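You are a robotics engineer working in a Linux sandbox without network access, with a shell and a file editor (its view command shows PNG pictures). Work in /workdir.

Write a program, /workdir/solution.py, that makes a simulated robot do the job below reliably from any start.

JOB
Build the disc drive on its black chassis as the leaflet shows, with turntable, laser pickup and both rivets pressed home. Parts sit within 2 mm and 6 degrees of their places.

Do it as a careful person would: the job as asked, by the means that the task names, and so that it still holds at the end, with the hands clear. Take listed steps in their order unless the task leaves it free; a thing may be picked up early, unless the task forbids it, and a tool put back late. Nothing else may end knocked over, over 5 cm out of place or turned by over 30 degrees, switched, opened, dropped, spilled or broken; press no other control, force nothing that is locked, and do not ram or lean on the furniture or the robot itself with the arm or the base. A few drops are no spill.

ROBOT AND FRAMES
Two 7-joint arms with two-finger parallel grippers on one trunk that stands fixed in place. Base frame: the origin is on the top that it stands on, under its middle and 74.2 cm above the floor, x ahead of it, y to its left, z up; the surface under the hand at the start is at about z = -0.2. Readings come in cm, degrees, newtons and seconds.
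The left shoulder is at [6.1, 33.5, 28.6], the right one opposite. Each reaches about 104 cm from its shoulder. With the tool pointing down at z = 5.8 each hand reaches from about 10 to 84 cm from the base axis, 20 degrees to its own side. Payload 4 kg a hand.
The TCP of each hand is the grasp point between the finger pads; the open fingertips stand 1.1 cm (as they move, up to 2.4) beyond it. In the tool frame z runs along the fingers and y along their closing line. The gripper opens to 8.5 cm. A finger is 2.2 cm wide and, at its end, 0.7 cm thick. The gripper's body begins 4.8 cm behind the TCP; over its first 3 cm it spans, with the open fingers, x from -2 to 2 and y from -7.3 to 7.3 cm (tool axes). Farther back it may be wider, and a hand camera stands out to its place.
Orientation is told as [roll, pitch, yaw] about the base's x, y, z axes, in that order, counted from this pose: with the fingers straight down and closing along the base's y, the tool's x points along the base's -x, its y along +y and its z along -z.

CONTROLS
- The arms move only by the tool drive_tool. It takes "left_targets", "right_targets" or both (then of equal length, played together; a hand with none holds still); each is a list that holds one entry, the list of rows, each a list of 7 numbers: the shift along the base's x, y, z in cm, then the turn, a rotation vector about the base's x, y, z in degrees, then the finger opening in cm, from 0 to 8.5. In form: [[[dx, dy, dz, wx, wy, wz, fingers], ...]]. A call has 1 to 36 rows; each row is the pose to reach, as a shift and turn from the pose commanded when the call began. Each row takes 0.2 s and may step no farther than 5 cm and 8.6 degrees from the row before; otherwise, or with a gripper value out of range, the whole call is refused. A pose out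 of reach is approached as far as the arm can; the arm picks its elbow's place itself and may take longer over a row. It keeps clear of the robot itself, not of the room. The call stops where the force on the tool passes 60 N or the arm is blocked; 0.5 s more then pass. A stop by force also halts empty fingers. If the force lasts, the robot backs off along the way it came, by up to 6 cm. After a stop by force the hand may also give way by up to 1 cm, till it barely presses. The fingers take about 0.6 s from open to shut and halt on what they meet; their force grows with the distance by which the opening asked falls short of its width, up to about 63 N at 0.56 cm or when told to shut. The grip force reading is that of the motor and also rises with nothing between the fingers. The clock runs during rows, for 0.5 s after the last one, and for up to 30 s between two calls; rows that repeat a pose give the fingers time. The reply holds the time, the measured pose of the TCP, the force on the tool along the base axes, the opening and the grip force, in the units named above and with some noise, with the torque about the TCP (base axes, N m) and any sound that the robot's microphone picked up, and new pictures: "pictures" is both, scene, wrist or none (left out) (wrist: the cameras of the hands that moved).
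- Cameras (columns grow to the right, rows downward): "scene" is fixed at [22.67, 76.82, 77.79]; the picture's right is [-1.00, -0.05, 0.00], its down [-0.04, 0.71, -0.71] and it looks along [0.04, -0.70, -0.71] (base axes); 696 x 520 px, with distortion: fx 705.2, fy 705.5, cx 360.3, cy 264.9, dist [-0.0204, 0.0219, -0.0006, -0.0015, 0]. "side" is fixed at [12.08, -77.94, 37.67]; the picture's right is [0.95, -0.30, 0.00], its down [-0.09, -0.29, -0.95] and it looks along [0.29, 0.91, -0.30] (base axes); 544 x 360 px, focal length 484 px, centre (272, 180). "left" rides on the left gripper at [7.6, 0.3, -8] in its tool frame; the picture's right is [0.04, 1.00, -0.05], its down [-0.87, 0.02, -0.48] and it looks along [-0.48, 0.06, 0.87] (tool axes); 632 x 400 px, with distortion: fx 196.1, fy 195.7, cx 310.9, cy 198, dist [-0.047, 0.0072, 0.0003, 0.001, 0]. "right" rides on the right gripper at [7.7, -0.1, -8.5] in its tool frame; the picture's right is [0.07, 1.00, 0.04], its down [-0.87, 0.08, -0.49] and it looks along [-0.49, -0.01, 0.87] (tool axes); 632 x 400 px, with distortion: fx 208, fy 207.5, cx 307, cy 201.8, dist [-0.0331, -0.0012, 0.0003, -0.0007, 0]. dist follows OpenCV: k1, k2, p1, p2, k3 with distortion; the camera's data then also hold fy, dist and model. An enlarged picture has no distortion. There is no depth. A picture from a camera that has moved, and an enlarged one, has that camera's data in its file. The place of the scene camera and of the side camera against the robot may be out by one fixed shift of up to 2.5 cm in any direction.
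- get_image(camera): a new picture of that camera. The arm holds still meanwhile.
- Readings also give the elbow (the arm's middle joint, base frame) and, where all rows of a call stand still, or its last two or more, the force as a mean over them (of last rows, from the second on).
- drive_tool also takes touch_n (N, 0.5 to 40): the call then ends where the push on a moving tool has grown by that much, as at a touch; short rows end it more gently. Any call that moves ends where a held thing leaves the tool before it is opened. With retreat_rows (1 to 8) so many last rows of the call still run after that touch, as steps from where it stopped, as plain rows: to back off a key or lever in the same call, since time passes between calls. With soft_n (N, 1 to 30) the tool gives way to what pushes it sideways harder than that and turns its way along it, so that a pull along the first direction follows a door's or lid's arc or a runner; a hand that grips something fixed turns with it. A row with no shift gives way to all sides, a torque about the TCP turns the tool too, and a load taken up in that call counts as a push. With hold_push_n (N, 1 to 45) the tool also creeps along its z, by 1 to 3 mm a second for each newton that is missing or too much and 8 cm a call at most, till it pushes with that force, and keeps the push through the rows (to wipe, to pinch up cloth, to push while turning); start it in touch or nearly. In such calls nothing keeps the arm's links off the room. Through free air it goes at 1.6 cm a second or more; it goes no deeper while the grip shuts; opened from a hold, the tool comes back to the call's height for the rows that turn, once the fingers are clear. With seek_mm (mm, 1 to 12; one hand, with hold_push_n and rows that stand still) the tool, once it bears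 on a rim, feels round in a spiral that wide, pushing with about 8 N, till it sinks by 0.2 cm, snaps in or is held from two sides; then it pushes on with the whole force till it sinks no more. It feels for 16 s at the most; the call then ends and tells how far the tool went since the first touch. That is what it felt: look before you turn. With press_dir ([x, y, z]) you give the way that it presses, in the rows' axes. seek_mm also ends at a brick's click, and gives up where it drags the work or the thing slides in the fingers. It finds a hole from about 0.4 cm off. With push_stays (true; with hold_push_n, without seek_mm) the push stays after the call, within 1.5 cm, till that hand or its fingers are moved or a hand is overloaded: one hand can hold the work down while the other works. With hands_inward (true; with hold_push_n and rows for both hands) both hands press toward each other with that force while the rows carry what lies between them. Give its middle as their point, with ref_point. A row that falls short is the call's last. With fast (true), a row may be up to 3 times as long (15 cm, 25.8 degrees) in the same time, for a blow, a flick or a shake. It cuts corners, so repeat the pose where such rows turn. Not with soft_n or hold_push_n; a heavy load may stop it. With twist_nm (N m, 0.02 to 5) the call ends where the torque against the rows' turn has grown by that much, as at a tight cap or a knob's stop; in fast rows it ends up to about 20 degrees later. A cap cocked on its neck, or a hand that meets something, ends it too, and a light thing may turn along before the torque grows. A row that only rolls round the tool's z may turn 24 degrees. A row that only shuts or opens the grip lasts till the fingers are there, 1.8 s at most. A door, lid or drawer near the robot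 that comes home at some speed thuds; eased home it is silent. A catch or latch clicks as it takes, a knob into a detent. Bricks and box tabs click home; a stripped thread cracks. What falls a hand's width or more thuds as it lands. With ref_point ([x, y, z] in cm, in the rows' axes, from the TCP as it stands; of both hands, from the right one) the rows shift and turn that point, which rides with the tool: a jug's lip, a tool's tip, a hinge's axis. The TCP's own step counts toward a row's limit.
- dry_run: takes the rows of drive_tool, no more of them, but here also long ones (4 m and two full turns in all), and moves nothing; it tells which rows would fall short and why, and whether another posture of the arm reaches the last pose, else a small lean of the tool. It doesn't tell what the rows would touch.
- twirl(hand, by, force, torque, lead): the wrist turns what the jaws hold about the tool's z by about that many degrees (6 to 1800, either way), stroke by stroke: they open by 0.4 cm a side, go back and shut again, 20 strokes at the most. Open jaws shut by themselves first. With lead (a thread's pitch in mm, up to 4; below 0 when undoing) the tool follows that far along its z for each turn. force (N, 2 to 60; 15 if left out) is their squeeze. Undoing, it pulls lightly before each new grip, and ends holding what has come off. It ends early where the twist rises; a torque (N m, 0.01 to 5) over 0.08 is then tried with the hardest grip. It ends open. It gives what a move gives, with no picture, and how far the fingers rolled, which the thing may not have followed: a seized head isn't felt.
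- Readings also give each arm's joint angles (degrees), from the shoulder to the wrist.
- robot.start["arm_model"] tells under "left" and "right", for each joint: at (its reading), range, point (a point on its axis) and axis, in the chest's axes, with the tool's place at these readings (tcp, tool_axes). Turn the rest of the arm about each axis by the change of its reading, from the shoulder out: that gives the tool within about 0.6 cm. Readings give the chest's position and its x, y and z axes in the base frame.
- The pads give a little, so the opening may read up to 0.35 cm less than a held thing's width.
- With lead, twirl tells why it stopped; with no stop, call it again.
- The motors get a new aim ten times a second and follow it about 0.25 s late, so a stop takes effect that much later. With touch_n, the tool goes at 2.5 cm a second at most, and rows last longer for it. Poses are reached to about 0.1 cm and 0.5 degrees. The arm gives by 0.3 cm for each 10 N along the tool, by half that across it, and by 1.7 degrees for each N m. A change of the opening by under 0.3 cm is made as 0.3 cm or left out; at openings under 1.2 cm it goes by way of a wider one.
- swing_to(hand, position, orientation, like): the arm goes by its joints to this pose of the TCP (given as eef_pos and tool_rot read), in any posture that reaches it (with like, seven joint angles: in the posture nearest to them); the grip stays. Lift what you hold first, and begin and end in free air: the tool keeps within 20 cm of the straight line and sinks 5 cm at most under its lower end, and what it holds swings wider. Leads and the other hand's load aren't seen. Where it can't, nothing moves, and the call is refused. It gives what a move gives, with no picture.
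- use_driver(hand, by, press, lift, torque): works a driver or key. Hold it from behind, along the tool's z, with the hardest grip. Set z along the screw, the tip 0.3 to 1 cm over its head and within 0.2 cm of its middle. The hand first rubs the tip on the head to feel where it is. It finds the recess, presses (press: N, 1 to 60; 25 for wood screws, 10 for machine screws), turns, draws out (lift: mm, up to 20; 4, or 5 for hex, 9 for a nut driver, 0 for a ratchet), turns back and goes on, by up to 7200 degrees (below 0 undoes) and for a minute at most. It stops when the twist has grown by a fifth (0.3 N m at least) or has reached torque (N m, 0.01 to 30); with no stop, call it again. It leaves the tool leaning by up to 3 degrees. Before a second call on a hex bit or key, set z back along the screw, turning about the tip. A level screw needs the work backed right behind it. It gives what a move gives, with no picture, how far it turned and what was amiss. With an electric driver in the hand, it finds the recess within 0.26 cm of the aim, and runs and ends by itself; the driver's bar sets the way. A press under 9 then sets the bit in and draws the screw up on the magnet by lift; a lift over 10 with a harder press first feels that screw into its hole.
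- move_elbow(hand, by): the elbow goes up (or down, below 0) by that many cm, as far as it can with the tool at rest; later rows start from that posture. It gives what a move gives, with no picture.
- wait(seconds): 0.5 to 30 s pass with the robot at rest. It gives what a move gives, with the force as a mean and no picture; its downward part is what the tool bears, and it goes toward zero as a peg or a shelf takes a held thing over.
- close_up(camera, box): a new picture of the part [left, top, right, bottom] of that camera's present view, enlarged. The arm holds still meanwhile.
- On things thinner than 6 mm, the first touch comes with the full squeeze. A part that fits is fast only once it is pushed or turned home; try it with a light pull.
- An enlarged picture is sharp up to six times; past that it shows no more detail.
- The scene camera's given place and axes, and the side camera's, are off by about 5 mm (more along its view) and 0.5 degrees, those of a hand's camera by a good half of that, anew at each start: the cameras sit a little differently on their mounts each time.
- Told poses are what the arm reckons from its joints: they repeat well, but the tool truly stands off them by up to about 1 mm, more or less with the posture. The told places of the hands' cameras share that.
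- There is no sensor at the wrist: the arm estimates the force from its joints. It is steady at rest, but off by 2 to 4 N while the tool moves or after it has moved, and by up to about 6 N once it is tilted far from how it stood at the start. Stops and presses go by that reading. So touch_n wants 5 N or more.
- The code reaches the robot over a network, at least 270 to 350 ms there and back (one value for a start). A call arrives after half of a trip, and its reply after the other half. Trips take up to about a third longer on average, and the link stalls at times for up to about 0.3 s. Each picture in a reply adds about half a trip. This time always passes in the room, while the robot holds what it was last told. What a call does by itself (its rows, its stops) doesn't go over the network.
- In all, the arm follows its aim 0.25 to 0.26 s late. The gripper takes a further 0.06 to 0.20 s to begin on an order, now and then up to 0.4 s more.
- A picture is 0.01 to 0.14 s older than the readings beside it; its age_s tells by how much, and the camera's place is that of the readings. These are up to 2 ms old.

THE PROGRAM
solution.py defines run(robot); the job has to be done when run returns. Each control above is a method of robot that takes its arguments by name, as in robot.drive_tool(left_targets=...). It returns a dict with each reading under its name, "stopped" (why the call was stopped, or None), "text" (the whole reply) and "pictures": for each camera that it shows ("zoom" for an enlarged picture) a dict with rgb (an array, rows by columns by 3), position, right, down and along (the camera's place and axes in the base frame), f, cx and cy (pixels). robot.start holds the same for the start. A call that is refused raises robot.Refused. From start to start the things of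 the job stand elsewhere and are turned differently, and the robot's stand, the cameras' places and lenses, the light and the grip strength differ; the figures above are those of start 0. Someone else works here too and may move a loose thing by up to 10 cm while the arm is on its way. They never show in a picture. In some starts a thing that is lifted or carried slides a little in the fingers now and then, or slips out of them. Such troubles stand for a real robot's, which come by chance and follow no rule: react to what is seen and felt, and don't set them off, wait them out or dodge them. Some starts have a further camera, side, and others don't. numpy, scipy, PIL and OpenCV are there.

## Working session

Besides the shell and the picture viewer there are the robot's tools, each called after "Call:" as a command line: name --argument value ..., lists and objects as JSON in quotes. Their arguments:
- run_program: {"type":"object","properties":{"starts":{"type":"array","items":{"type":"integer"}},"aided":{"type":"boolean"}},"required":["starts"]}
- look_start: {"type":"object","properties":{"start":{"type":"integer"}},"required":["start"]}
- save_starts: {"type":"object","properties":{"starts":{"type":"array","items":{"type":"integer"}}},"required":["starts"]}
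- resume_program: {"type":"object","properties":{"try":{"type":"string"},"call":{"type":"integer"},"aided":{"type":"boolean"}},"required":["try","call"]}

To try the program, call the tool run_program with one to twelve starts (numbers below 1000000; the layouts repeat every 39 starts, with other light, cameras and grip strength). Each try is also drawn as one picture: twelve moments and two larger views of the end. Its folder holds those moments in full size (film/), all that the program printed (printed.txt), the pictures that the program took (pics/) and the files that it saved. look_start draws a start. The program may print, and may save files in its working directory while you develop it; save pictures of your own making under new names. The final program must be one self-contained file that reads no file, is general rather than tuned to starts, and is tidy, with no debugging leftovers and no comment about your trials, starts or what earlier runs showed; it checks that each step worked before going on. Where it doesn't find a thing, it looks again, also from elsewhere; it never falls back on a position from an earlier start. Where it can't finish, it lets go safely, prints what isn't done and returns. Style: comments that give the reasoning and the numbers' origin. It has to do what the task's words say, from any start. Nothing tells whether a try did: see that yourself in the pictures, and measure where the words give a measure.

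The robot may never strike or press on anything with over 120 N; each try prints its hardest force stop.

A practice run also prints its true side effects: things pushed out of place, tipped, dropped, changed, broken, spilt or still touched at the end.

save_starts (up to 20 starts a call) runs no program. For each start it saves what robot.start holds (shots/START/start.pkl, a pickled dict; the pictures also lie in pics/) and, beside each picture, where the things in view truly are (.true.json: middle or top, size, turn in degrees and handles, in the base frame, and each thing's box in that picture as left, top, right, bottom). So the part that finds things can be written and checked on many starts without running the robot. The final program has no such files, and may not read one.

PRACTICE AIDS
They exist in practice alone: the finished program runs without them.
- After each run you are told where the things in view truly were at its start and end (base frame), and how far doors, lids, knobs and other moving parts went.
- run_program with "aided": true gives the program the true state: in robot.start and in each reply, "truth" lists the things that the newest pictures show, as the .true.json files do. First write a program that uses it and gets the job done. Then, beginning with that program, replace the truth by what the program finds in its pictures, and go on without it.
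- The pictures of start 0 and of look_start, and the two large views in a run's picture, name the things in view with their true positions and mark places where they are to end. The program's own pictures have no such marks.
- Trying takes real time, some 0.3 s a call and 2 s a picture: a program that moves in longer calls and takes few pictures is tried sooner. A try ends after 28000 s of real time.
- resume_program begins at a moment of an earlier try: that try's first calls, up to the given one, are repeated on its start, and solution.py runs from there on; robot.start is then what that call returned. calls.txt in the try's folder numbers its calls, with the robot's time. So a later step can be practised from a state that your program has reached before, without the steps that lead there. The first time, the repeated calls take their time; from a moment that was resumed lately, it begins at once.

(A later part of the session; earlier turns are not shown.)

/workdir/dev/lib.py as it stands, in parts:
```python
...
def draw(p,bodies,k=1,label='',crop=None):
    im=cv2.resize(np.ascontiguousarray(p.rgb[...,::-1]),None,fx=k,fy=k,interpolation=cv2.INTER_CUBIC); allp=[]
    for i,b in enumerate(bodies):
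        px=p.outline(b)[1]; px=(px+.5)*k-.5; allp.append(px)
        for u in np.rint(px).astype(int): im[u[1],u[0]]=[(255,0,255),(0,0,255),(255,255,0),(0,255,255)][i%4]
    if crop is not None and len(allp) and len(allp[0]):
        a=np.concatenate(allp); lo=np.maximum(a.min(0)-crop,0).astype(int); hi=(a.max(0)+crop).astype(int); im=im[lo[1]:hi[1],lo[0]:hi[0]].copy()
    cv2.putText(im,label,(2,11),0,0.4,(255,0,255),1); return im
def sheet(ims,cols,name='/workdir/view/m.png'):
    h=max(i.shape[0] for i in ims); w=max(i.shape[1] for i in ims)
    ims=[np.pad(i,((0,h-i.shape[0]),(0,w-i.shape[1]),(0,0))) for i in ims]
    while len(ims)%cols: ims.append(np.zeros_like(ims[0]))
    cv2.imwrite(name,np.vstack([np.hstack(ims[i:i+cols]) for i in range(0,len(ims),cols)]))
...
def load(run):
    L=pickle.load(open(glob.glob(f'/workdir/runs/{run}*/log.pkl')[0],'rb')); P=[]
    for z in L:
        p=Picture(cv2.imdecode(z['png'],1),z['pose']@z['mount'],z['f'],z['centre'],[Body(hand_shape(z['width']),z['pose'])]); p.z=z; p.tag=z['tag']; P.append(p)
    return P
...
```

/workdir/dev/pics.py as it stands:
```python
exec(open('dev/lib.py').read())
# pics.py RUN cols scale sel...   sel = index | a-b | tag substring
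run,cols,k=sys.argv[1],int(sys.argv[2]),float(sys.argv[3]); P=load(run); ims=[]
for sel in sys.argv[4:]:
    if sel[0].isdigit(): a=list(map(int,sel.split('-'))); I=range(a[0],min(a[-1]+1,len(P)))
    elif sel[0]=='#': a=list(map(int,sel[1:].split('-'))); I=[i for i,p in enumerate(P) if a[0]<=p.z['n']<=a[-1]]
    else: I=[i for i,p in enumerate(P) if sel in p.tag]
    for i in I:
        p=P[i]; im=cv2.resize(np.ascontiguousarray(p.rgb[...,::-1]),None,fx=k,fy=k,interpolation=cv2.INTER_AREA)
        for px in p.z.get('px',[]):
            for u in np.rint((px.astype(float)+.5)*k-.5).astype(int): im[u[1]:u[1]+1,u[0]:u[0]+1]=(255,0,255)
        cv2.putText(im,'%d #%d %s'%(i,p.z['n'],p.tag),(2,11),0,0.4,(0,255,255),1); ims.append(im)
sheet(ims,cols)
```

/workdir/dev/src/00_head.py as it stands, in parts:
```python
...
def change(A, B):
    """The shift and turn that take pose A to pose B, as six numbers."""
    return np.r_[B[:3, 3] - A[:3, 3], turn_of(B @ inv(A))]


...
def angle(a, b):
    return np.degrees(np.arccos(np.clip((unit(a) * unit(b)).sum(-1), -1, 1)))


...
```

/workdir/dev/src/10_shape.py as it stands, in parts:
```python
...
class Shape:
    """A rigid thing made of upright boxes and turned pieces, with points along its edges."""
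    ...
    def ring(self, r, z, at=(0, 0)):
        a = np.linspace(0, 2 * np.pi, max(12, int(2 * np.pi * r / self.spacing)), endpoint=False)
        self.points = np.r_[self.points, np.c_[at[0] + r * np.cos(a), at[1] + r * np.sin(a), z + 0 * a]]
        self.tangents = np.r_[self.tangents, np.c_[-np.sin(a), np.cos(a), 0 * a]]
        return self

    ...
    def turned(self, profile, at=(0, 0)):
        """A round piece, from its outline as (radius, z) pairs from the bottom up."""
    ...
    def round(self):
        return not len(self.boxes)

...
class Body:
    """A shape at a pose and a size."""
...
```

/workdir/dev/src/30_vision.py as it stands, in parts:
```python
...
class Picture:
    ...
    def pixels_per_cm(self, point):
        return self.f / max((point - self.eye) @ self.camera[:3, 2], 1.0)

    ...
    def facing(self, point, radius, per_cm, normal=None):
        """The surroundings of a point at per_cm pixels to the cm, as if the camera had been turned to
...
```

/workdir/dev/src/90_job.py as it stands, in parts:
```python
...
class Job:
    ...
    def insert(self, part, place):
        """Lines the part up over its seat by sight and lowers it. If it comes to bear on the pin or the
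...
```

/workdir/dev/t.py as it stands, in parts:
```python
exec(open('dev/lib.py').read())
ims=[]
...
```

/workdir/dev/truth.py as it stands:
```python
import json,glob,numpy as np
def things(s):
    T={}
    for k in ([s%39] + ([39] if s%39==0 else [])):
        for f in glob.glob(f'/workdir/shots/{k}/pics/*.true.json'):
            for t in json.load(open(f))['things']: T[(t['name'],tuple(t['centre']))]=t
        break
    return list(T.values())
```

```bash
cd /workdir
dev/lg 012_start20 | sed -n '/== rear orange damper 0/,/== motor frame 1/p' | sed 's/stopped in row.*as much.*/STOP/; s/ q \[[^]]*\]//' | cut -c1-190
```

```text
== rear orange damper 0
  #156 284/444s l drive 7  [41.75 32.12 11.92] [0.2 -0.1 150] F [-0.2 1 1.8] w 8.52 0  
inspect 0.84 0.92 77.44
  #158 287/446s l drive 3  [41.74 27.31 12.64] [-19.2 -10.8 151.8] F [-0.9 1.7 0.8] w 8.52 0.1  
  #159 288/448s l move_ 1 {'by': 3.00591763250398} [41.73 27.3 12.64] [-19.2 -10.7 151.8] F [-2.3 -0.2 1.8] w 8.52 0.1  
inspect 0.77 0.89 155.23
grounded [0.02 -0.02 0.06 -0.7 -0.6 0]
lies [44.81 27.82 0.58] 0 0.9
plan True 3.2 left 0 0.04 0.0
  #161 292/451s l drive 4  [44.77 27.77 4.77] [-0.1 0 147.3] F [-2.2 0 1.3] w 2.64 0.1  
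before grip 0.68 0.75 69.71 [0.01 -0.01 0 0.03 0.04 0]
  #163 294/454s l drive 8 {'touch_n': 7} [44.82 27.84 2.53] [-0.1 0.1 147.4] F [-0.9 -1.2 1.4] w 2.64 0  
  #164 296/455s l drive 1  [44.82 27.84 2.56] [-0.1 0.1 147.4] F [-1 -1.3 1.9] w 1.51 8.2  
gripped 1.61 1.51 8.2
in hand 0.5 0.74 30.94 [-0.02 0.03 0 -0.01 -0.01 0.03]
in hand 0.51 0.73 31.33 [-0.03 0.03 -0.03 -1.27 -0.29 0]
  #166 298/459s l drive 3  [44.72 27.87 5.08] [-0.1 0.1 147.4] F [-2.2 0.3 0.5] w 1.51 7.7  
  #167 301/463s l drive 11  [36.57 -3.71 7.12] [-0.1 0.1 147.5] F [0.3 -0.7 2.4] w 1.51 7.7  
in hand 0.46 0.71 26.06 [0 0 0 0 0 0]
in hand 0.54 0.78 36.78 [-0.1 0.08 -0.2 -0.55 -0.93 0]
chassis 0.67 458.46 [-0.02 0.08 -0.05 0.07 0.08 -0.01]
  #170 303/467s l drive 2  [36.71 -3.67 6.47] [0 -0.8 147.4] F [-0.4 0 2.2] w 1.51 7.6  
  #171 306/471s l drive 18 {'touch_n': 7} [36.64 -3.67 5.83] [0 -0.8 147.4] F [-1.5 0.6 1.8] w 1.51 7.5 STOP
down [-0.05 0.02 1.89 -0.13 -0.08 -0.02] entry 2.26 lift 0.0
  #172 307/473s l drive 1  [36.64 -3.67 5.85] [0 -0.8 147.4] F [-1.2 0.6 1.8] w 2.69 0  
  #173 309/474s l drive 3  [36.62 -3.66 9.45] [0 -0.7 147.4] F [-1.4 2.7 1.3] w 2.69 0.2  
behold 0.75 0.86 67.72 [0.02 -0.05 -0.14 0.02 -0.57 0]
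== front orange damper 0
  #175 313/477s l drive 12  [29.25 35.89 12.6] [0.1 -0.3 90] F [0.4 -0.2 1.8] w 8.52 0  
inspect 0.87 0.96 82.22
  #177 315/480s l drive 3  [29.36 40.06 9.56] [0.1 22.1 90.2] F [1 1.8 1.8] w 8.52 0  
inspect 0.83 0.9 154.6
grounded [0.01 0 0.01 0.18 -0.53 0]
lies [27.18 31.21 0.58] 0 0.9
plan True 6.22 left 15 15.1 0.0
  #179 321/488s l drive 14  [27.31 31.22 4.94] [-0.1 -14.9 173.6] F [-0.1 0.7 0.7] w 2.64 0.1  
before grip 0.62 0.66 58.64 [0.02 0 0 0 0 0]
  #181 324/491s l drive 8 {'touch_n': 7} [27.35 31.22 2.71] [-0.2 -15 173.5] F [-0.9 -0.4 1.8] w 2.64 0.1  
  #182 326/493s l drive 1  [27.36 31.22 2.72] [-0.2 -14.9 173.5] F [-0.9 -0.3 2.1] w 1.51 8.3  
gripped 1.61 1.51 8.3
in hand 0.44 0.46 15.46 [-0.07 0.03 0 0 -0.01 0.01]
in hand 0.51 0.59 28.67 [-0.09 -0.01 -0.08 -1.88 -2.91 0.02]
  #184 328/496s l drive 3  [27.31 31.09 5.18] [-0.2 -14.9 173.4] F [-2.2 -0.6 0.6] w 1.51 8.1  
  #185 332/500s l drive 12  [32.65 -3.53 7.14] [0.1 -15.3 -178.9] F [-0.2 0.8 0.7] w 1.51 8.9  
in hand 0.49 0.52 23.67 [0 0 0 0 0 0]
in hand 0.59 0.71 48.38 [-0.16 0.02 -0.13 0 0.4 -0.01]
chassis 0.68 292.79 [0.05 -0.09 0.03 0.02 -0.05 0.06]
  #188 334/505s l drive 2  [33.05 -3.62 6.7] [-2 -17.7 -178.3] F [-0.3 1 1.5] w 1.51 8.1  
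  #189 335/506s l drive 1  [33.06 -3.61 6.71] [-1.9 -17.6 -178.3] F [-0.4 1 1.7] w 1.51 8.6  
  #190 336/507s l drive 1  [33.18 -3.61 6.71] [-1.9 -17.6 -178.3] F [-0.9 1.2 2.1] w 1.51 8.4  
  #191 337/508s l drive 1  [33.17 -3.61 6.71] [-1.9 -17.6 -178.3] F [-0.7 1.2 2.2] w 1.51 8.3  
  #192 338/509s l drive 1  [33.06 -3.62 6.6] [-1.9 -17.6 -178.3] F [-0.6 0.4 2.6] w 1.51 8.3  
  #193 340/513s l drive 17 {'touch_n': 7} [33.15 -3.63 6.19] [-1.9 -17.6 -178.3] F [-0.3 2 2.7] w 1.51 8.4 STOP
down [0.04 0 2.07 0.09 0 0.03] entry 2.26 lift 0.0
  #194 342/515s l drive 2  [33.1 -3.63 7.16] [-1.4 -17.6 -178.5] F [-0.2 0.6 0.4] w 1.51 8.6  
in hand 0.59 0.69 48.24 [0 0 0 0 0 0]
in hand 0.64 0.81 57.88 [-0.11 0.03 -0.07 0.77 0.37 0]
chassis 0.67 283.88 [-0.02 0.01 0 0.04 -0.04 0.01]
  #197 344/518s l drive 1  [33.11 -3.65 6.7] [-1.9 -17.6 -178.3] F [0.1 0.7 0] w 1.51 8.4  
  #198 346/522s l drive 18 {'touch_n': 7} [33.11 -3.64 6.21] [-1.9 -17.6 -178.3] F [-1.4 1 0.6] w 1.51 8.4 STOP
down [0.01 -0.03 2.1 0.09 0 -0.03] entry 2.26 lift 0.0
  #199 347/524s l drive 2  [33.1 -3.62 7.16] [-1.9 -17.6 -178.3] F [0 1.1 1.1] w 1.51 8.2  
in hand 0.59 0.69 47.35 [0 0 0 0 0 0]
in hand 0.63 0.79 56.96 [-0.1 0.03 -0.07 0.8 0.45 0]
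chassis 0.66 283.55 [0.02 0 0.01 0.01 -0.03 -0.04]
  #202 350/528s l drive 1  [33.06 -3.63 6.66] [-1.9 -17.6 -178.3] F [0.2 1.2 -0.8] w 1.51 8.1  
  #203 350/529s l drive 1  [33.07 -3.63 6.65] [-1.9 -17.6 -178.3] F [0 1.1 -1] w 1.51 8.5  
  #204 353/533s l drive 18 {'touch_n': 7} [33.15 -3.64 6.19] [-1.7 -17.7 -178.4] F [-1.3 1 -0.3] w 1.51 8.8 STOP
down [0.04 -0.02 2.07 -0.11 0.1 -0.06] entry 2.26 lift 0.0
  #205 357/543s l drive 2 {'hold_push_n': 10 'seek_mm': 3 'press_dir': [0 0 -1]} [33.32 -3.6 5.51] [-2.2 -18.2 -178.3] F [1.3 0.3 2.6] w 1.56 11.8 stopped in row 2 (left hand): it sank and b
sought [0.21 0.02 1.39 0.36 0.61 -0.11]
  #206 358/545s l drive 1  [33.32 -3.61 5.5] [-2.1 -18.2 -178.3] F [1.2 0.1 2] w 2.64 0.1  
  #207 360/546s l drive 3  [33.33 -3.59 9.07] [-2.1 -18.1 -178.3] F [1 0.6 1.6] w 2.64 0.1  
behold 0.17 0.17 -65.97 [0.01 0.01 -0.06 -0.54 -4.08 0]
TROUBLE the front orange damper didn't stay in its seat
  #209 362/548s l drive 1  [33.32 -3.59 8.97] [-1.9 -18.2 -178.4] F [0.4 0.8 1.2] w 3.12 0.1  
  #210 363/549s l drive 2  [33.35 -3.64 12.02] [-1.8 -18.1 -178.4] F [0.4 0.9 1.9] w 3.12 0  
== front orange damper 1
  #211 365/550s l drive 3  [28.19 -1.26 13.91] [0.3 -0.2 179.8] F [-0.6 -0.5 1.8] w 8.52 0.1  
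scan [32.56 -3.57 -0.13] (7 True) 5s []
  #213 368/557s l drive 5  [31.1 0.24 32.8] [0.2 -0.1 179.8] F [-0.3 0.7 3.1] w 8.52 0  
scan [32.56 -3.57 -0.13] (13 True) 3s [('front orange damper' [36.6 -3.6 3.4])]
  #215 372/562s l drive 4  [32.01 -1.58 15.34] [0.1 -0.1 179.8] F [1.2 0.3 2.7] w 8.52 0  
inspect 0.95 0.95 39.39
  #217 375/564s l drive 3  [27.65 -1.73 10.6] [0.4 21.8 -179.8] F [-0.3 0.1 1.9] w 8.52 0.1  
  #218 377/565s l move_ 1 {'by': 2.3744484853327776} [27.67 -1.75 10.61] [0.3 21.9 -179.8] F [-0.2 0 1.3] w 8.52 0.1  
inspect 0.69 0.81 97.77
grounded [0.01 0 -0.02 0.2 -0.3 0]
lies [36.61 -3.65 1.78] 0 2.11
plan True 6.05 left 0 0.17 0.0
  #220 394/611s l drive 8  [36.65 -3.7 5.98] [0 0.1 141.3] F [-0.4 1.1 0.1] w 2.64 0  
before grip 0.62 0.68 53.6 [-0.04 -0.04 0 0.02 0.02 0]
  #222 397/613s l drive 8 {'touch_n': 7} [36.56 -3.72 3.75] [-0.1 0.2 141.5] F [0.8 -0.3 1.2] w 2.64 0.2  
  #223 398/615s l drive 1  [36.62 -3.73 3.78] [-0.2 0.3 141.5] F [2.4 1.7 0.6] w 1.56 10.6  
gripped 1.61 1.56 10.6
in hand 0.38 0.53 10.61 [-0.04 0.05 0 -0.01 -0.02 0.03]
in hand 0.47 0.59 22.38 [-0.04 0.05 0.01 1.89 2.13 -0.01]
  #225 401/621s l drive 3  [36.58 -3.73 6.24] [-0.2 0.2 141.5] F [-0.5 -1.5 1] w 1.61 15.8  
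  #226 402/622s l drive 1  [32.54 -3.49 7.04] [0 0 146] F [0.3 1.5 2.1] w 1.61 15.3  
in hand 0.34 0.43 1.64 [0 0 0 0 0 0]
in hand 0.6 0.78 49.26 [-0.04 0.05 -0.28 -1.27 -3.75 -0.05]
chassis 0.6 297.24 [-0.03 0.08 -0.04 -0.03 0.03 -0.06]
  #229 404/626s l drive 1  [32.76 -3.58 6.59] [1.1 -0.5 146] F [0.7 0.8 0] w 1.61 15.5  
  #230 407/629s l drive 18 {'touch_n': 7} [32.72 -3.58 6] [1 -0.6 146] F [0.1 0.1 0.7] w 1.61 15.1 STOP
down [-0.01 0.01 1.99 -0.02 -0.03 0.01] entry 2.26 lift 0.0
  #231 408/631s l drive 2  [32.74 -3.56 7.13] [1 -0.5 146] F [-0.1 0.2 -0.4] w 1.61 15.9  
in hand 0.59 0.77 47.45 [0 0 0 0 0 0]
in hand 0.61 0.82 50.79 [-0.04 0.03 -0.07 -0.08 -0.04 0]
chassis 0.61 299.7 [-0.01 -0.03 0.01 -0.01 0.02 0.05]
  #234 410/634s l drive 1  [32.78 -3.63 6.6] [1 -0.5 146] F [0.1 1.3 1.5] w 1.61 15.2  
  #235 412/635s l drive 1  [32.77 -3.61 6.61] [1 -0.5 146] F [0.2 1.5 1.4] w 1.61 15.4  
  #236 414/639s l drive 18 {'touch_n': 7} [32.74 -3.62 6.02] [1 -0.6 146] F [-0.1 1.2 0] w 1.61 15.8 STOP
down [0.01 0 2 -0.02 -0.03 0.01] entry 2.26 lift 0.0
  #237 415/641s l drive 2  [32.75 -3.63 7.16] [1 -0.5 146] F [0.7 1.5 2.2] w 1.61 15.9  
in hand 0.59 0.77 48.67 [0 0 0 0 0 0]
in hand 0.62 0.8 50.79 [-0.04 0.03 -0.07 -0.11 0.07 0]
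chassis 0.61 295.81 [0.01 0.01 -0.02 -0.02 0.02 0]
  #240 418/644s l drive 1  [32.76 -3.58 6.53] [1 -1.1 146] F [0.7 -0.1 2] w 1.61 15.7  
  #241 420/647s l drive 18 {'touch_n': 7} [32.73 -3.63 5.99] [1 -1 145.9] F [0.1 0.2 2.5] w 1.61 15.7 STOP
down [-0.01 -0.03 1.99 0.2 0.3 -0.08] entry 2.26 lift 0.0
  #242 423/656s l drive 2 {'hold_push_n': 10 'seek_mm': 3 'press_dir': [0 0 -1]} [32.69 -3.56 5.38] [1 -0.7 145.9] F [-1.5 1.2 3.8] w 1.61 16.2 stopped in row 2 (left hand): it sank and bear
sought [-0.05 0.04 1.38 0.04 0.05 -0.08]
  #243 424/659s l drive 1  [32.67 -3.55 5.24] [1 -0.8 145.9] F [-1.2 -0.3 2.2] w 2.64 0  
  #244 426/660s l drive 3  [32.63 -3.56 8.66] [1 -0.7 145.9] F [-0.3 -1.5 2.1] w 2.64 0.1  
behold 0.64 0.81 70.12 [-0.04 0.01 1.38 -0.89 -7.94 0.01]
== motor frame 0
  #246 428/662s l drive 4  [38.91 -13.2 17.87] [-0.1 -0.3 150] F [-1.2 1.1 0.3] w 8.47 0  
inspect 0.7 0.82 444.04
  #248 431/666s l drive 3  [32.76 -13.26 15.7] [-11.4 18.8 148.2] F [0.2 -0.9 2.3] w 8.47 0  
inspect 0.69 0.76 841.79
grounded [-0.01 0 0.08 -0.1 0.41 -0.04]
lies [41.14 -17.4 0.78] 0 0.9
plan True 4.21 left 0 0.12 0.0
  #250 435/670s l drive 10  [41.15 -18.16 4.18] [0.2 0 91.9] F [-0.6 1.7 1.4] w 6.79 0.1  
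  #251 437/671s l move_ 1 {'by': 2.4150085397137175} [41.12 -18.14 4.21] [0.1 0 92] F [0.4 1.7 1.3] w 6.79 0  
before grip 0.53 0.48 230.79 [-0.06 -0.07 -0.01 -0.15 0 0]
  #253 440/673s l drive 8 {'touch_n': 7} [41.05 -18.14 1.94] [0.1 0 92] F [-1.2 -0.2 2.1] w 6.79 0  
  #254 441/675s l drive 1  [41.09 -18.16 2.07] [0 -0.1 92.1] F [0.1 2.7 4.9] w 5.71 22.9  
gripped 5.73 5.71 22.9
in hand 0.53 0.48 232.27 [-0.02 -0.03 0 -0.17 0 0.3]
in hand 0.65 0.67 365.4 [-0.02 0.03 -0.09 -0.02 -0.01 0.1]
  #256 443/680s l drive 3  [41.07 -18.26 4.61] [0.1 0 92.1] F [0.4 -0.4 -0.9] w 5.71 22.6  
  #257 446/682s l drive 8  [34.62 0.42 6.42] [0 0.1 88.6] F [-0.2 -0.3 0] w 5.71 22.5  
in hand 0.63 0.65 349.06 [0 0 0 0.01 0 0]
in hand 0.66 0.69 393.98 [0 0.03 -0.03 0.26 -0.36 0]
chassis 0.73 292.05 [0 -0.03 0.04 -0.01 -0.01 0.11]
  #260 448/687s l drive 1  [34.78 0.21 6.25] [0 0 88.7] F [0.6 0.4 4.4] w 5.71 22.8  
  #261 450/689s l drive 1  [34.72 0.31 5.98] [-0.2 -0.2 88.9] F [1.4 -0.2 6.8] w 5.71 23.8  
  #262 451/692s l drive 1  [34.72 0.32 5.95] [-0.1 -0.4 88.8] F [1.3 0.6 6.6] w 5.71 22.8  
  #263 452/694s l drive 1  [34.7 0.34 5.93] [0.2 -0.3 89.1] F [2.7 0.5 6.3] w 5.71 22.7  
  #264 453/697s l drive 1  [34.73 0.34 5.9] [0.1 -0.3 88.8] F [1.5 0.1 6.1] w 5.71 22.9  
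  #265 455/702s l drive 8 {'touch_n': 7} [34.67 0.4 5.56] [0 -0.3 88.8] F [1.6 0.4 2.3] w 5.71 23 STOP
down [0.02 0.09 0.78 -0.06 -0.06 0.04] entry 0.85 lift 0.0
  #266 456/705s l drive 2  [34.42 0.26 6.32] [0.2 -1 88.6] F [-0.8 0.8 -1.6] w 5.71 22.8  
in hand 0.19 0.12 -169.76 [0 0 0 0 0 0.02]
in hand 0.65 0.69 385.26 [-0.01 -0.06 -0.06 -8.61 0.57 0.28]
chassis 0.68 279.23 [0 -0.01 0.01 0 0 0.01]
  #269 459/710s l drive 2  [34.64 -0.07 6.08] [-0.1 -8.9 88.5] F [-0.3 0.6 3.4] w 5.71 23  
  #270 460/712s l drive 1  [34.64 -0.06 6.07] [-0.1 -8.9 88.5] F [-0.4 0.4 3.6] w 5.71 23  
  #271 461/715s l drive 1  [34.66 -0.06 6.03] [-0.1 -8.8 88.5] F [-0.6 0.8 4.9] w 5.71 22.8  
  #272 462/717s l drive 1  [34.64 -0.06 6.02] [-0.1 -8.8 88.5] F [-0.6 0.8 4.7] w 5.71 22.7  
  #273 463/720s l drive 1  [34.6 0 5.98] [-0.1 -8.8 88.5] F [-0.9 0 4.8] w 5.71 22.6  
  #274 465/726s l drive 8 {'touch_n': 7} [34.65 0.12 5.48] [0 -8.9 88.7] F [-1 2.2 2.9] w 5.71 23.1 STOP
down [0.01 0.1 0.76 -0.08 0.28 0.19] entry 0.85 lift 0.0
  #275 467/729s l drive 2  [34.47 -0.01 6.27] [-0.5 -9.3 88.5] F [0.1 1.7 0.2] w 5.71 22.8  
in hand 0.19 0.15 -169.38 [0 0 0 0 0 -0.02]
in hand 0.65 0.59 333.8 [0 -0.08 -0.03 -8.45 0.27 -0.16]
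chassis 0.69 289.7 [-0.01 0.03 0 -0.06 -0.03 -0.14]
  #278 469/734s l drive 2  [34.53 -0.23 5.98] [-0.4 -17.3 88.5] F [-1.1 0.8 4] w 5.71 22.2  
  #279 470/737s l drive 1  [34.57 -0.19 5.9] [-0.3 -17.3 88.5] F [-0.8 1 4.5] w 5.71 23.2  
  #280 473/744s l drive 8 {'touch_n': 7} [34.63 -0.09 5.31] [-0.4 -17.6 88.5] F [-1.5 0.2 2.3] w 5.71 22.8 STOP
down [0.02 0.09 0.71 0.22 -0.02 -0.09] entry 0.85 lift 0.0
  #281 489/791s l drive 2 {'hold_push_n': 10 'seek_mm': 3 'press_dir': [0 0 -1]} [34.75 -0.15 5.25] [0.1 -18.6 88.8] F [-1.2 2.1 4.8] w 5.71 23.1 stopped in row 2 (left hand): it sank and be
sought [0.14 0.03 0.65 1.24 0.43 0.36]
  #282 491/795s l drive 2  [34.58 -0.21 6.19] [-0.5 -17.7 88.4] F [-1.1 0.6 -0.9] w 5.71 22.7  
TROUBLE the motor frame doesn't go in
  #283 492/796s l drive 3  [34.64 -0.1 9.2] [-0.5 -17.7 88.5] F [-1.4 1.3 0.9] w 5.71 22.7  
  #284 496/800s l drive 11  [38.39 26.6 3.24] [-0.2 -17.5 90.1] F [-0.6 -0.2 1] w 5.71 22.7  
  #285 498/802s l drive 5 {'touch_n': 7} [38.37 26.52 2.4] [-0.3 -17.9 90.1] F [1.4 -2.2 3.6] w 5.71 23  
  #286 500/804s l drive 1  [38.36 26.64 2.3] [-0.3 -17.4 90.1] F [1.3 -1.2 2.9] w 6.96 0  
  #287 501/805s l drive 3  [38.38 26.63 5.78] [-0.3 -17.3 90.1] F [-0.7 0.1 0.5] w 6.96 0  
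== motor frame 1
```

```bash
cd /workdir && for r in runs/012_*; do echo "== $r"; dev/lg $(basename $r)/ 2>/dev/null >/dev/null; sed 's/, / /g; s/-0\.0\([] ]\)/0\1/g; s/\.0\([] ]\)/\1/g' $r/log.txt | awk '/^==/{if(s)print s; s=""; d=($0~/damper/); if(d)s=substr($2,1,1) substr($3,1,1) $5} d&&/^plan/{s=s" lean "$6} d&&/^gripped/{s=s" g "$2"/"$3"/"$4} d&&/^down/{s=s" d"$4} d&&/^sought/{s=s" S"$4} d&&/^behold/{s=s" B"$2"/"$7} d&&/^TROUBLE/{s=s" T"} END{if(s)print s}' | grep ' g '; done
```

```text
== runs/012_start1
== runs/012_start11
rb0 lean 0.15 g 1.62/1.57/11.4 d0.04 B0.69/-0.14
fb0 lean 45.1 g 1.62/1.57/7.4 d0.71 B0/0 T
== runs/012_start12
rb0 lean 0.15 g 1.58/1.4/5.9 d2.2 d2.26 d2.27 S1.13 B0.68/-0.15
fb0 lean 0.22 g 1.58/1.4/5.7 d2 d-0.05 B0.64/-0.18
ro0 lean 0.04 g 1.58/1.4/5.7 d2.27 d1.73 B0.72/-0.13
fo0 lean 0.13 g 1.58/1.44/4.6 d2.3 d2.09 d2 S-0.09 B0.68/-0.02
== runs/012_start2
rb0 lean 0.12 g 1.58/1.43/10.7 d0.03 B0.71/-0.18
fb0 lean 15.1 g 1.58/1.43/12.0 d0.03 B0.55/-0.09
ro0 lean 0.12 g 1.58/1.48/10.1 d0.03 B0.73/-0.03
fo0 lean 0.13 g 1.58/1.43/9.8 d0.06 B0.75/-0.06
== runs/012_start20
rb0 lean 14.83 g 1.61/1.51/7.1 d0.02 B0.65/-0.1
fb0 lean 15.02 g 1.61/1.51/8.2 d0 B0.66/-0.12
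ro0 lean 0.04 g 1.61/1.51/8.2 d1.89 B0.75/-0.14
fo0 lean 15.1 g 1.61/1.51/8.3 d2.07 d2.1 d2.07 S1.39 B0.17/-0.06 T
fo1 lean 0.17 g 1.61/1.56/10.6 d1.99 d2 d1.99 S1.38 B0.64/1.38
== runs/012_start22
rb0 lean 0.18 g 1.65/1.6/14.6 d2.03 d2.03 d2.01 B0.71/-0.14
fb0 lean 0.14 g 1.65/1.6/15.1 d-0.03 B0.66/-0.13
ro0 lean 15.12 g 1.65/1.6/15.5 d2.1 d2.08 d2 B0.69/-0.13
fo1 lean 45.23 g 1.65/1.6/12.3 d0.43 B0.5/-0.06
== runs/012_start3
rb0 lean 0.33 g 1.61/1.52/14.8 d1.97 d2.15 d2.1 S-0.2 B0.7/-0.07
fb4 lean 14.94 g 1.61/1.52/18.6 d0.08 B0.64/-0.12
== runs/012_start30
rb1 lean 0.1 g 1.54/1.47/11.1 d1.76 B0.17/-0.33 T
== runs/012_start4
rb0 lean 15.02 g 1.51/1.36/4.9 d2.09 d2.08 d2.1 S0.7 B0.57/-0.12
fb0 lean 0.16 g 1.51/1.28/8.9 d1.97 d1.98 d1.83 B0.69/-0.19
ro0 lean 0.17 g 1.51/1.36/5.4 d2.01 d2.02 d2.01 S-0.02 B0.69/-0.05
fo0 lean 0.32 g 1.51/1.28/8.6 d2.08 d2.07 d2.07 S-0.08 B0.65/-0.06
== runs/012_start5
rb0 lean 14.96 g 1.53/1.45/14.5 d0.02 B0.64/-0.1
fb0 lean 0.03 g 1.53/1.45/15.9 d-0.01 B0.63/-0.15
ro0 lean 0.1 g 1.53/1.45/15.6 d1.92 d1.89 d1.88 S-0.13 B0.7/-0.11
fo0 lean 0.09 g 1.53/1.49/11.5 d1.85 d0.03 B0.73/-0.09
== runs/012_start6
rb0 lean 15.09 g 1.59/1.43/12.8 d2.23 d2 d2.02 S-0.05 B0.59/-0.05
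fb0 lean 0.2 g 1.59/1.47/10.3 d0.01 B0.6/-0.11
ro0 lean 0.2 g 1.59/1.47/11.1 d1.98 d2.02 d1.98 S-0.22 B0.69/-0.02
fo0 lean 0.15 g 1.59/1.47/11.1 d2.16 d0.03 B0.69/-0.1
== runs/012_start9
rb0 lean 0.16 g 1.61/1.51/11.7 d1.95 B0.7/-0.2
fb0 lean 0.09 g 1.61/1.56/11.9 d0.05 B0.67/-0.16
ro1 lean 0.11 g 1.61/1.51/12.7 d0 B0.7/-0.07
fo0 lean 0.08 g 1.61/1.51/11.6 d0.05 B0.67/-0.1
```

```bash
cd /workdir && python3 dev/pics.py 012_start20 4 0.75 '#165-168' '#174' '#183-186' '#195' '#208' '#224-227' '#245' && python3 -c "
import cv2;print(cv2.imread('/workdir/view/m.png').shape)"
```

```text
(384, 816, 3)
```

View /workdir/view/m.png

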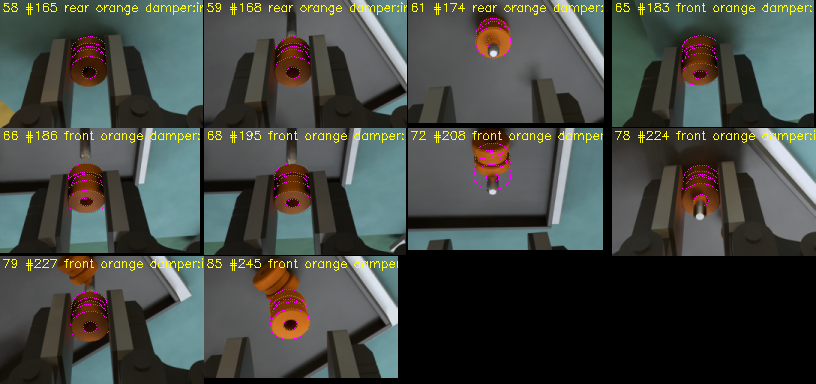

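```bash
cd /workdir && cat > dev/crop.py <<'E'
exec(open('dev/lib.py').read())
# crop.py cols scale margin RUN:call[,call] ...  crops round the shown outline, raw beside drawn
cols,k,m=int(sys.argv[1]),float(sys.argv[2]),int(sys.argv[3]); ims=[]
for a in sys.argv[4:]:
    run,calls=a.split(':'); P=load(run)
    for c in calls.split(','):
        for p in [p for p in P if p.z['n']==int(c)]:
            im=cv2.resize(np.ascontiguousarray((255*(p.rgb[...,::-1]/255)**0.7).astype(np.uint8)),None,fx=k,fy=k,interpolation=cv2.INTER_CUBIC)
            px=[np.rint((q.astype(float)+.5)*k-.5).astype(int) for q in p.z.get('px',[]) if len(q)]
            for q in px:
                for u in q: im[u[1]:u[1]+1,u[0]:u[0]+1]=(0,255,0)
            if px:
                q=np.concatenate(px); lo=np.maximum(q.min(0)-m,0); hi=q.max(0)+m; im=im[lo[1]:hi[1],lo[0]:hi[0]].copy()
            cv2.putText(im,run[-2:]+' #'+c,(2,11),0,0.4,(0,255,255),1); ims.append(im)
sheet(ims,cols)
E
sed -i "s#glob.glob(f'/workdir/runs/{run}\*/log.pkl')\[0\]#sorted(glob.glob(f'/workdir/runs/{run}*/log.pkl'),key=len)[0]#" dev/lib.py
cat > dev/lg <<'E'
#!/bin/sh
# lg RUN : compact log
sed 's/, / /g; s/-0\.0\([] ]\)/0\1/g; s/\.0\([] ]\)/\1/g; s/stopped in row \([0-9]*\) ([a-z]* hand): the force on the tool changed[^{]*/TOUCH /' /workdir/runs/$1/log.txt | grep -v '^left_\|^right_\|^chest'
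E
python3 dev/crop.py 5 3.2 25 012_start20:165,168,183,186,174 012_start22:$(dev/lg 012_start22 | sed -n '/== rear blue damper 0/,/== front blue/p' | grep -B1 '^in hand' | grep -o '#[0-9]*' | tr -d '#' | awk '{printf "%s%d",(NR>1?",":""),$1+1}')
```

```text
(no output)
```

View /workdir/view/m.png

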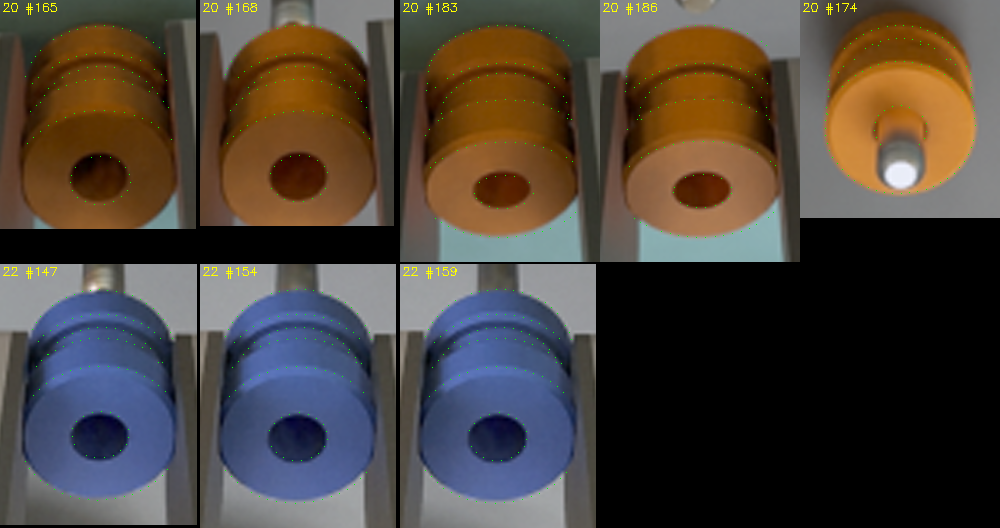

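```bash
cd /workdir && cat dev/shapefit.py; ls dev; python3 -c "
import sys; sys.path.insert(0,'dev')
from truth import things
for t in things(20): print(t['name'],t['size'],t['foot_top_z'])"
```

```text
exec(open('dev/lib.py').read())
def views_of(key,runs):
    V=[]
    for r in runs:
        for p in load(r):
            if key in p.tag.split(':')[0] and 'bodies' in p.z and p.tag.split(':')[1]!='insert': V.append([p,*p.z['bodies'][0]])
    return V
def refine(make,par,V,fixed,per_cm=35):
    names=list(par); x=np.array([par[n] for n in names],float); free=[i for i,n in enumerate(names) if n not in fixed]
    sh=make(*x); V=[[p.facing(Body(sh,T,s).middle,sh.radius+.7,min(per_cm,p.pixels_per_cm(T[:3,3]))),T,s] for p,T,s in V]
    def total(x,upd=False):
        sh=make(*x); t=[]
        for v in V:
            f=fit([v[0]],Body(sh,v[1],v[2]),(1,1,1,3,3,3),.12); t.append(f.match)
            if upd: v[1]=f.body.pose
        return np.mean(t)
    total(x,True); b=total(x,True); print(len(V),'start %.3f'%b)
    for st in (.04,.02,.01):
        for i in free:
            for sg in (1,-1):
                ok=False
                while True:
                    y=x.copy(); y[i]+=sg*st; t=total(y)
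                    if t>b+.001: x=y; b=total(x,True); ok=True
                    else: break
                if ok: break
    print('end %.3f'%b,dict(zip(names,x.round(3).tolist())),flush=True)
    return [draw(p,[Body(make(*x),T,s)],1.5) for p,T,s in V]
build.sh
cal.pkl
cal.py
ch.pkl
crop.py
det.py
detsum.py
kin0.py
lg
lib.py
logmont.py
mont.py
parshapes.py
pics.py
plantest.py
shapefit.py
src
sub.py
sum.py
t.py
trace.py
truth.py
x1.py
x2.py
xlib.py
rubber damper [1.6, 1.6, 1.4] [-0.1, 1.3]
rubber damper [1.6, 1.6, 1.4] [-0.1, 1.3]
rubber damper [1.6, 1.6, 1.4] [-0.1, 1.3]
rubber damper [1.6, 1.6, 1.4] [-0.1, 1.3]
motor frame [11.3, 5.7, 1.8] [-0.1, 1.7]
large gear [4.7, 4.7, 1.9] [-0.1, 1.8]
double gear [4.1, 4.1, 2.4] [-0.1, 2.4]
belt pulley [3.8, 3.8, 2.2] [-0.1, 2.1]
clamp bridge [4.4, 12.5, 1.1] [-0.1, 1.0]
disc clamper [3.4, 3.4, 2.0] [-1.0, 1.3]
laser pickup [2.4, 3.0, 1.4] [-0.1, 1.4]
disc turntable [2.8, 2.8, 1.3] [-1.0, 0.3]
push rivet [1.3, 1.3, 2.3] [-0.1, 1.2]
push rivet [1.3, 1.3, 2.3] [-0.1, 1.2]
drive chassis [22.5, 14.7, 6.0] [-0.1, 6.0]
teal job board [58.3, 29.8, 2.6] [-1.0, 1.6]
```

```bash
cd /workdir && cat > dev/shapefit.py <<'E'
exec(open('dev/lib.py').read())
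import functools
load=functools.cache(load)
def views_of(key,runs,n=30,tilt=0):
    "views of parts lying on the ground: before the grip and right after it"
    V=[]
    for r in runs:
        P=load(r)
        for p,q in zip(P,P[1:]):
            if key in p.tag.split(':')[0] and p.tag.endswith(':pick') and q.tag.endswith('in_hand'):
                T,s=p.z['bodies'][0]
                if abs(angle(T[:3,2],Z)-tilt)<(1.5 if tilt==0 else 4): V+=[[p,T,s],[q,T,s]]
    return V[::max(1,len(V)//n)|1]
def refine(make,par,V,fixed,per_cm=30,freedom=(1,1,.002,.02,.02,3)):
    names=list(par); x=np.array([par[n] for n in names],float); free=[i for i,n in enumerate(names) if n not in fixed]
    sh=make(*x); V=[[p.facing(Body(sh,T,s).middle,sh.radius+.7,min(per_cm,p.pixels_per_cm(T[:3,3]))),T,s] for p,T,s in V]
    def total(x,upd=False):
        sh=make(*x); t=[]
        for v in V:
            f=fit([v[0]],Body(sh,v[1],v[2]),freedom,.12); t.append(f.match)
            if upd: v[1]=f.body.pose
        return np.mean(t)
    total(x,True); b=total(x,True); print(len(V),'start %.3f'%b)
    for st in (.04,.02,.01,.005):
        for i in free:
            for sg in (1,-1):
                ok=False
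                while True:
                    y=x.copy(); y[i]+=sg*st; t=total(y)
                    if t>b+.001: x=y; b=total(x,True); ok=True
                    else: break
                if ok: break
    print('end %.3f'%b,dict(zip(names,x.round(3).tolist())),flush=True)
    sh=make(*x); d=[change(T,fit([p],Body(sh,T,s),(1,1,1,5,5,5),.15).body.pose) for p,T,s in V]; print('free fit',np.mean(d,0),np.std(d,0))
    return [draw(p,[Body(make(*x),T,s)],2.5) for p,T,s in V]
R12=sorted(os.path.basename(r) for r in glob.glob('runs/012_*'))
E
cat > dev/t.py <<'E'
exec(open('dev/shapefit.py').read())
def make(R,H,c,cz,rw,a,b,rh,cb):
    return Shape(0.09).turned([(R-cb,0),(R,cb),(R,a),(rw,a),(rw,b),(R,b),(R,H-cz),(R-c,H)]).ring(rh,0).ring(rh,H)
V=views_of('damper',R12,24)
sheet(refine(make,dict(R=.8,H=1.4,c=.06,cz=.06,rw=.64,a=.48,b=.92,rh=.28,cb=.06),V,())[:10],5)
E
OMP_NUM_THREADS=1 python3 dev/t.py
```

```text
24 start 0.548
end 0.648 {'R': 0.8, 'H': 1.4, 'c': 0.065, 'cz': 0.06, 'rw': 0.6, 'a': 0.6, 'b': 0.6, 'rh': 0.275, 'cb': 0.06}
free fit [-0.   -0.   -0.06 -0.26 -0.59  0.  ] [0.08 0.06 0.14 1.16 1.08 0.  ]
```

View /workdir/view/m.png

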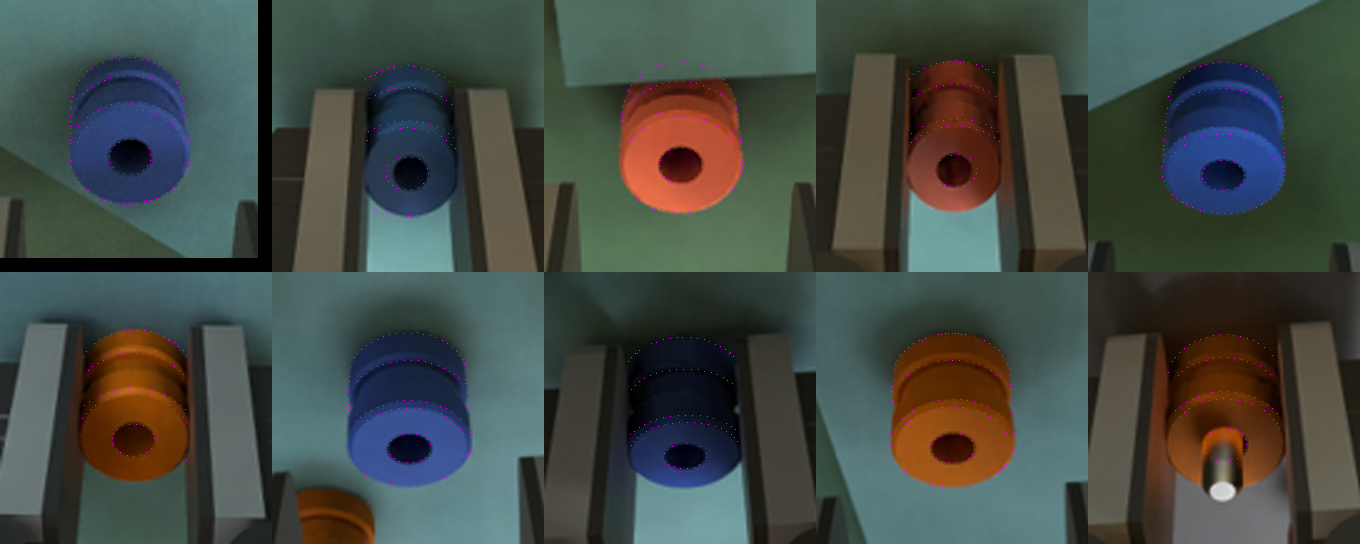

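```bash
cd /workdir && cat > dev/ins <<'E'
#!/bin/sh
# ins BATCH PATTERN : insertion digest
for r in /workdir/runs/$1_*; do echo "$(basename $r | cut -c10-): $(/workdir/dev/lg $(basename $r) | awk -v pat="$2" '/^==/{if(s~/ [dT]/)printf "%s | ",s; s=""; d=($0~pat); if(d)s=substr($2,1,1) substr($3,1,2) ($NF>0?$NF:"")} d&&/^plan/&&$6>20{s=s" L"int($6)} d&&/^down/{s=s" d"$4} d&&/^sought/{s=s" S"$4} d&&/heard/{s=s" H"} d&&/^TROUBLE/{s=s" T"} END{if(s)print s}')"; done
E
chmod +x dev/ins; dev/ins 012 'gear|pulley|frame|turnt|pickup|bridge|clamper|rivet'; for s in 22 4 5 6 3; do dev/lg 012_start$s | sed -n '/== rear blue damper 0/,/== motor/p' | grep -E '^(in hand|down)' | awk '/^down/{print a" | "b" -> "$4} {a=b; b=$3" "$6" "$7" "$8" "$9" "$10}' | head -7; echo; done
```

```text
1: lge d-0.03 | dge d0 | bpu d0.03 | 
11: lge d0 | dge T | dge1 d0.02 | bpu d0 | 
12: lge T | lge1 d0.21 | dge d0.07 | bpu d0.03 | mfr T | mfr1 d-0.04 | t0 d0.03 H | lpi d0.01 H | cbr d0.08 | dcl d0.01 | rri1 L75 d0.61 H | fri T | fri1 T | fri2 T | fri3 T | fri4 T | fri5 T | fri6 T | fri7 T
2: lge T | lge1 d0.02 | dge d0.01 | bpu d0.01 | mfr d0 | t0 d0.05 H | lpi d0.07 | cbr d0.02 | dcl d0.01 | rri2 L75 T | rri3 L75 T | rri4 L75 T | rri5 L75 T | rri6 L75 T | rri7 L75 T
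20: lge d0.06 | dge d0.01 | bpu d0.02 | mfr d0.78 d0.76 d0.71 S0.65 T | mfr1 d1.02 d1.01 d0.72 S0.54 | t0 d1.12 d1.13 d1.12 S0.5 T | t11 d1.12 d1.1 d1.07 S0.36 T | t22 d1.17 d1.16 d1.15 S0.53 T | t33 d1.1 d1.12 d1.11 S0.4 T | t44 d1.1 d1.13 d1.1 S0.52 T | t55 d1.13 d1.1 d1.11 S0.46 T | t66 d1.08 d1.07 d1.06 S0.38 T | t77 d1.15 d1.1 d1.06 S0.41 T
22: lge d0.02 | dge d0.01 | bpu d-0.02 | mfr d-0.03 | t0 d0.05 H | lpi d-0.01 H | cbr d0.04 | dcl d0 | rri T | rri1 L75 d0.75 H | fri L59 d0.84 H
3: lge d-0.01 | dge d0.02 | bpu d1.52 d1.63 d0.02 | 
30: lge d0.01 | dge d-0.02 | bpu d0.02 | 
4: lge d-0.04 | dge d1.92 d-0.05 | bpu d0.01 | mfr d0.02 | t0 d0.01 H | lpi d0 H | cbr d0.09 | dcl d-0.01 | rri L60 d1.31 d1.31 d1.33 S0.51 H | fri L75 d0.54 H
5: lge d0 | dge d-0.01 | bpu d-0.02 | mfr T | mfr1 d-0.02 | t0 d0.56 d0 H | lpi d-0.02 | cbr d0.01 | dcl d0.04 | rri T | rri1 L74 d0.75 H | fri2 L74 d0.74 H
6: lge L30 d0.01 | dge d-0.01 | bpu d0.02 | mfr d0.01 | t0 d0.04 H | lpi d0.02 H | cbr L30 d0.02 | dcl d0.01 | rri T | rri1 T | rri2 T | rri3 T | rri4 T | rri5 T | rri6 T | rri7 T
9: lge d0 | dge d0.01 | bpu d0 | mfr d0.03 | t0 d0.1 H | lpi d0.14 | cbr d0.05 | dcl d0.01 | rri1 L30 d0.71 H | fri2 L75 d0.85
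0.46 [0 0 0 0 0 | 0.56 [-0.15 -0.06 -0.17 -0.36 1.47 -> 2.03
0.54 [0 0 0 0 0 | 0.57 [-0.06 -0.03 -0.1 -0.22 0 -> 2.03
0.56 [0 0 0 0 0 | 0.59 [-0.06 -0.03 -0.1 -0.17 -0.08 -> 2.01
0.53 [0 0 0 0 0 | 0.6 [-0.1 -0.04 -0.17 -0.48 -1.66 -> -0.03
0.65 [0 0 0 0 0 | 0.72 [-0.11 0 -0.1 -1.1 -0.11 -> 2.1
0.67 [0 0 0 0 0 | 0.71 [-0.1 0 -0.08 -0.91 0.06 -> 2.08
0.67 [0 0 0 0 0 | 0.7 [-0.1 0 -0.08 -1.02 0.15 -> 2

0.46 [0 0 0 0 0 | 0.48 [-0.07 -0.02 -0.04 0.68 1.22 -> 2.09
0.44 [0 0 0 0 0 | 0.47 [-0.07 -0.03 -0.03 0.43 1.35 -> 2.08
0.44 [0 0 0 0 0 | 0.48 [-0.07 -0.02 -0.03 0.47 1.35 -> 2.1
0.4 [0 0 0 0 0 | 0.41 [-0.03 -0.01 -0.01 4.06 0.56 -> 1.97
0.4 [0 0 0 0 0 | 0.4 [-0.01 0.01 0.01 6.01 0.45 -> 1.98
0.4 [0 0 0 0 0 | 0.45 [-0.04 0.01 -0.06 -1.94 0.18 -> 1.83
0.31 [0 0 0 0 0 | 0.34 [-0.03 0.03 -0.05 4.63 -2.45 -> 2.01

0.48 [0 0 0 0 0 | 0.54 [0.12 0.05 -0.16 -1.75 1.97 -> 0.02
0.48 [0 0 0 0 0 | 0.52 [-0.03 0.03 -0.07 0.41 -0.79 -> -0.01
0.49 [0 0 0 0 0 | 0.53 [0 -0.04 -0.08 0.86 0.54 -> 1.92
0.49 [0 0 0 0 0 | 0.51 [0 -0.04 -0.07 0.63 0.45 -> 1.89
0.5 [0 0 0 0 0 | 0.51 [0 -0.04 -0.07 0.76 0.59 -> 1.88
0.47 [0 0 0 0 0 | 0.51 [-0.03 -0.07 -0.13 1.5 0.94 -> 1.85
0.47 [0 0 0 0 0 | 0.52 [-0.03 -0.07 -0.13 1.29 0.96 -> 0.03

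0.46 [0 0 0 0 0 | 0.51 [0.07 0.08 -0.07 0.73 0.37 -> 2.23
0.45 [0 0 0 0 0 | 0.5 [0.07 0.07 -0.06 0.78 0.42 -> 2
0.45 [0 0 0 0 0 | 0.5 [0.07 0.08 -0.06 1.31 0.69 -> 2.02
0.4 [0 0 0 0 0 | 0.43 [0.07 0 -0.1 -1.75 -0.19 -> 0.01
0.18 [0 0 0 0 0 | 0.51 [-0.06 0.14 -0.4 0.94 -2.44 -> 1.98
0.52 [0 0 0 0 0 | 0.56 [-0.07 0.06 -0.11 0.37 -0.17 -> 2.02
0.52 [0 0 0 0 0 | 0.56 [-0.06 0.06 -0.1 0.46 -0.25 -> 1.98

0.52 [0 0 0 0 0 | 0.63 [-0.15 -0.03 -0.16 -0.66 1.59 -> 1.97
0.63 [0 0 0 0 0 | 0.65 [-0.05 -0.01 -0.09 -0.16 -0.08 -> 2.15
0.64 [0 0 0 0 0 | 0.67 [-0.05 -0.01 -0.09 -0.16 0.23 -> 2.1
0.58 [0 0 0 0 0 | 0.59 [-0.05 0.02 -0.04 -0.56 0.31 -> 0.08
```

```bash
cd /workdir && cat > dev/t.py <<'E'
exec(open('dev/shapefit.py').read())
D=Shape(0.09).turned([(.74,0),(.8,.06),(.8,.54),(.74,.6),(.6,.6),(.6,.8),(.74,.8),(.8,.86),(.8,1.34),(.74,1.4)]).ring(.275,0).ring(.275,1.4)
ims=[]
for r in ('012_start4','012_start12'):
  V=views_of('damper',[r],99)
  for p,T,s in V[:4]:
    b=Body(D,T,s); q=p.facing(b.middle,1.3,60); q.rgb=(255*(q.rgb/255)**.65).astype(np.uint8); ims.append(draw(q,[b],2,'%.2f'%p.z['width']))
sheet(ims,4)
E
OMP_NUM_THREADS=1 python3 dev/t.py
```

```text
(no output)
```

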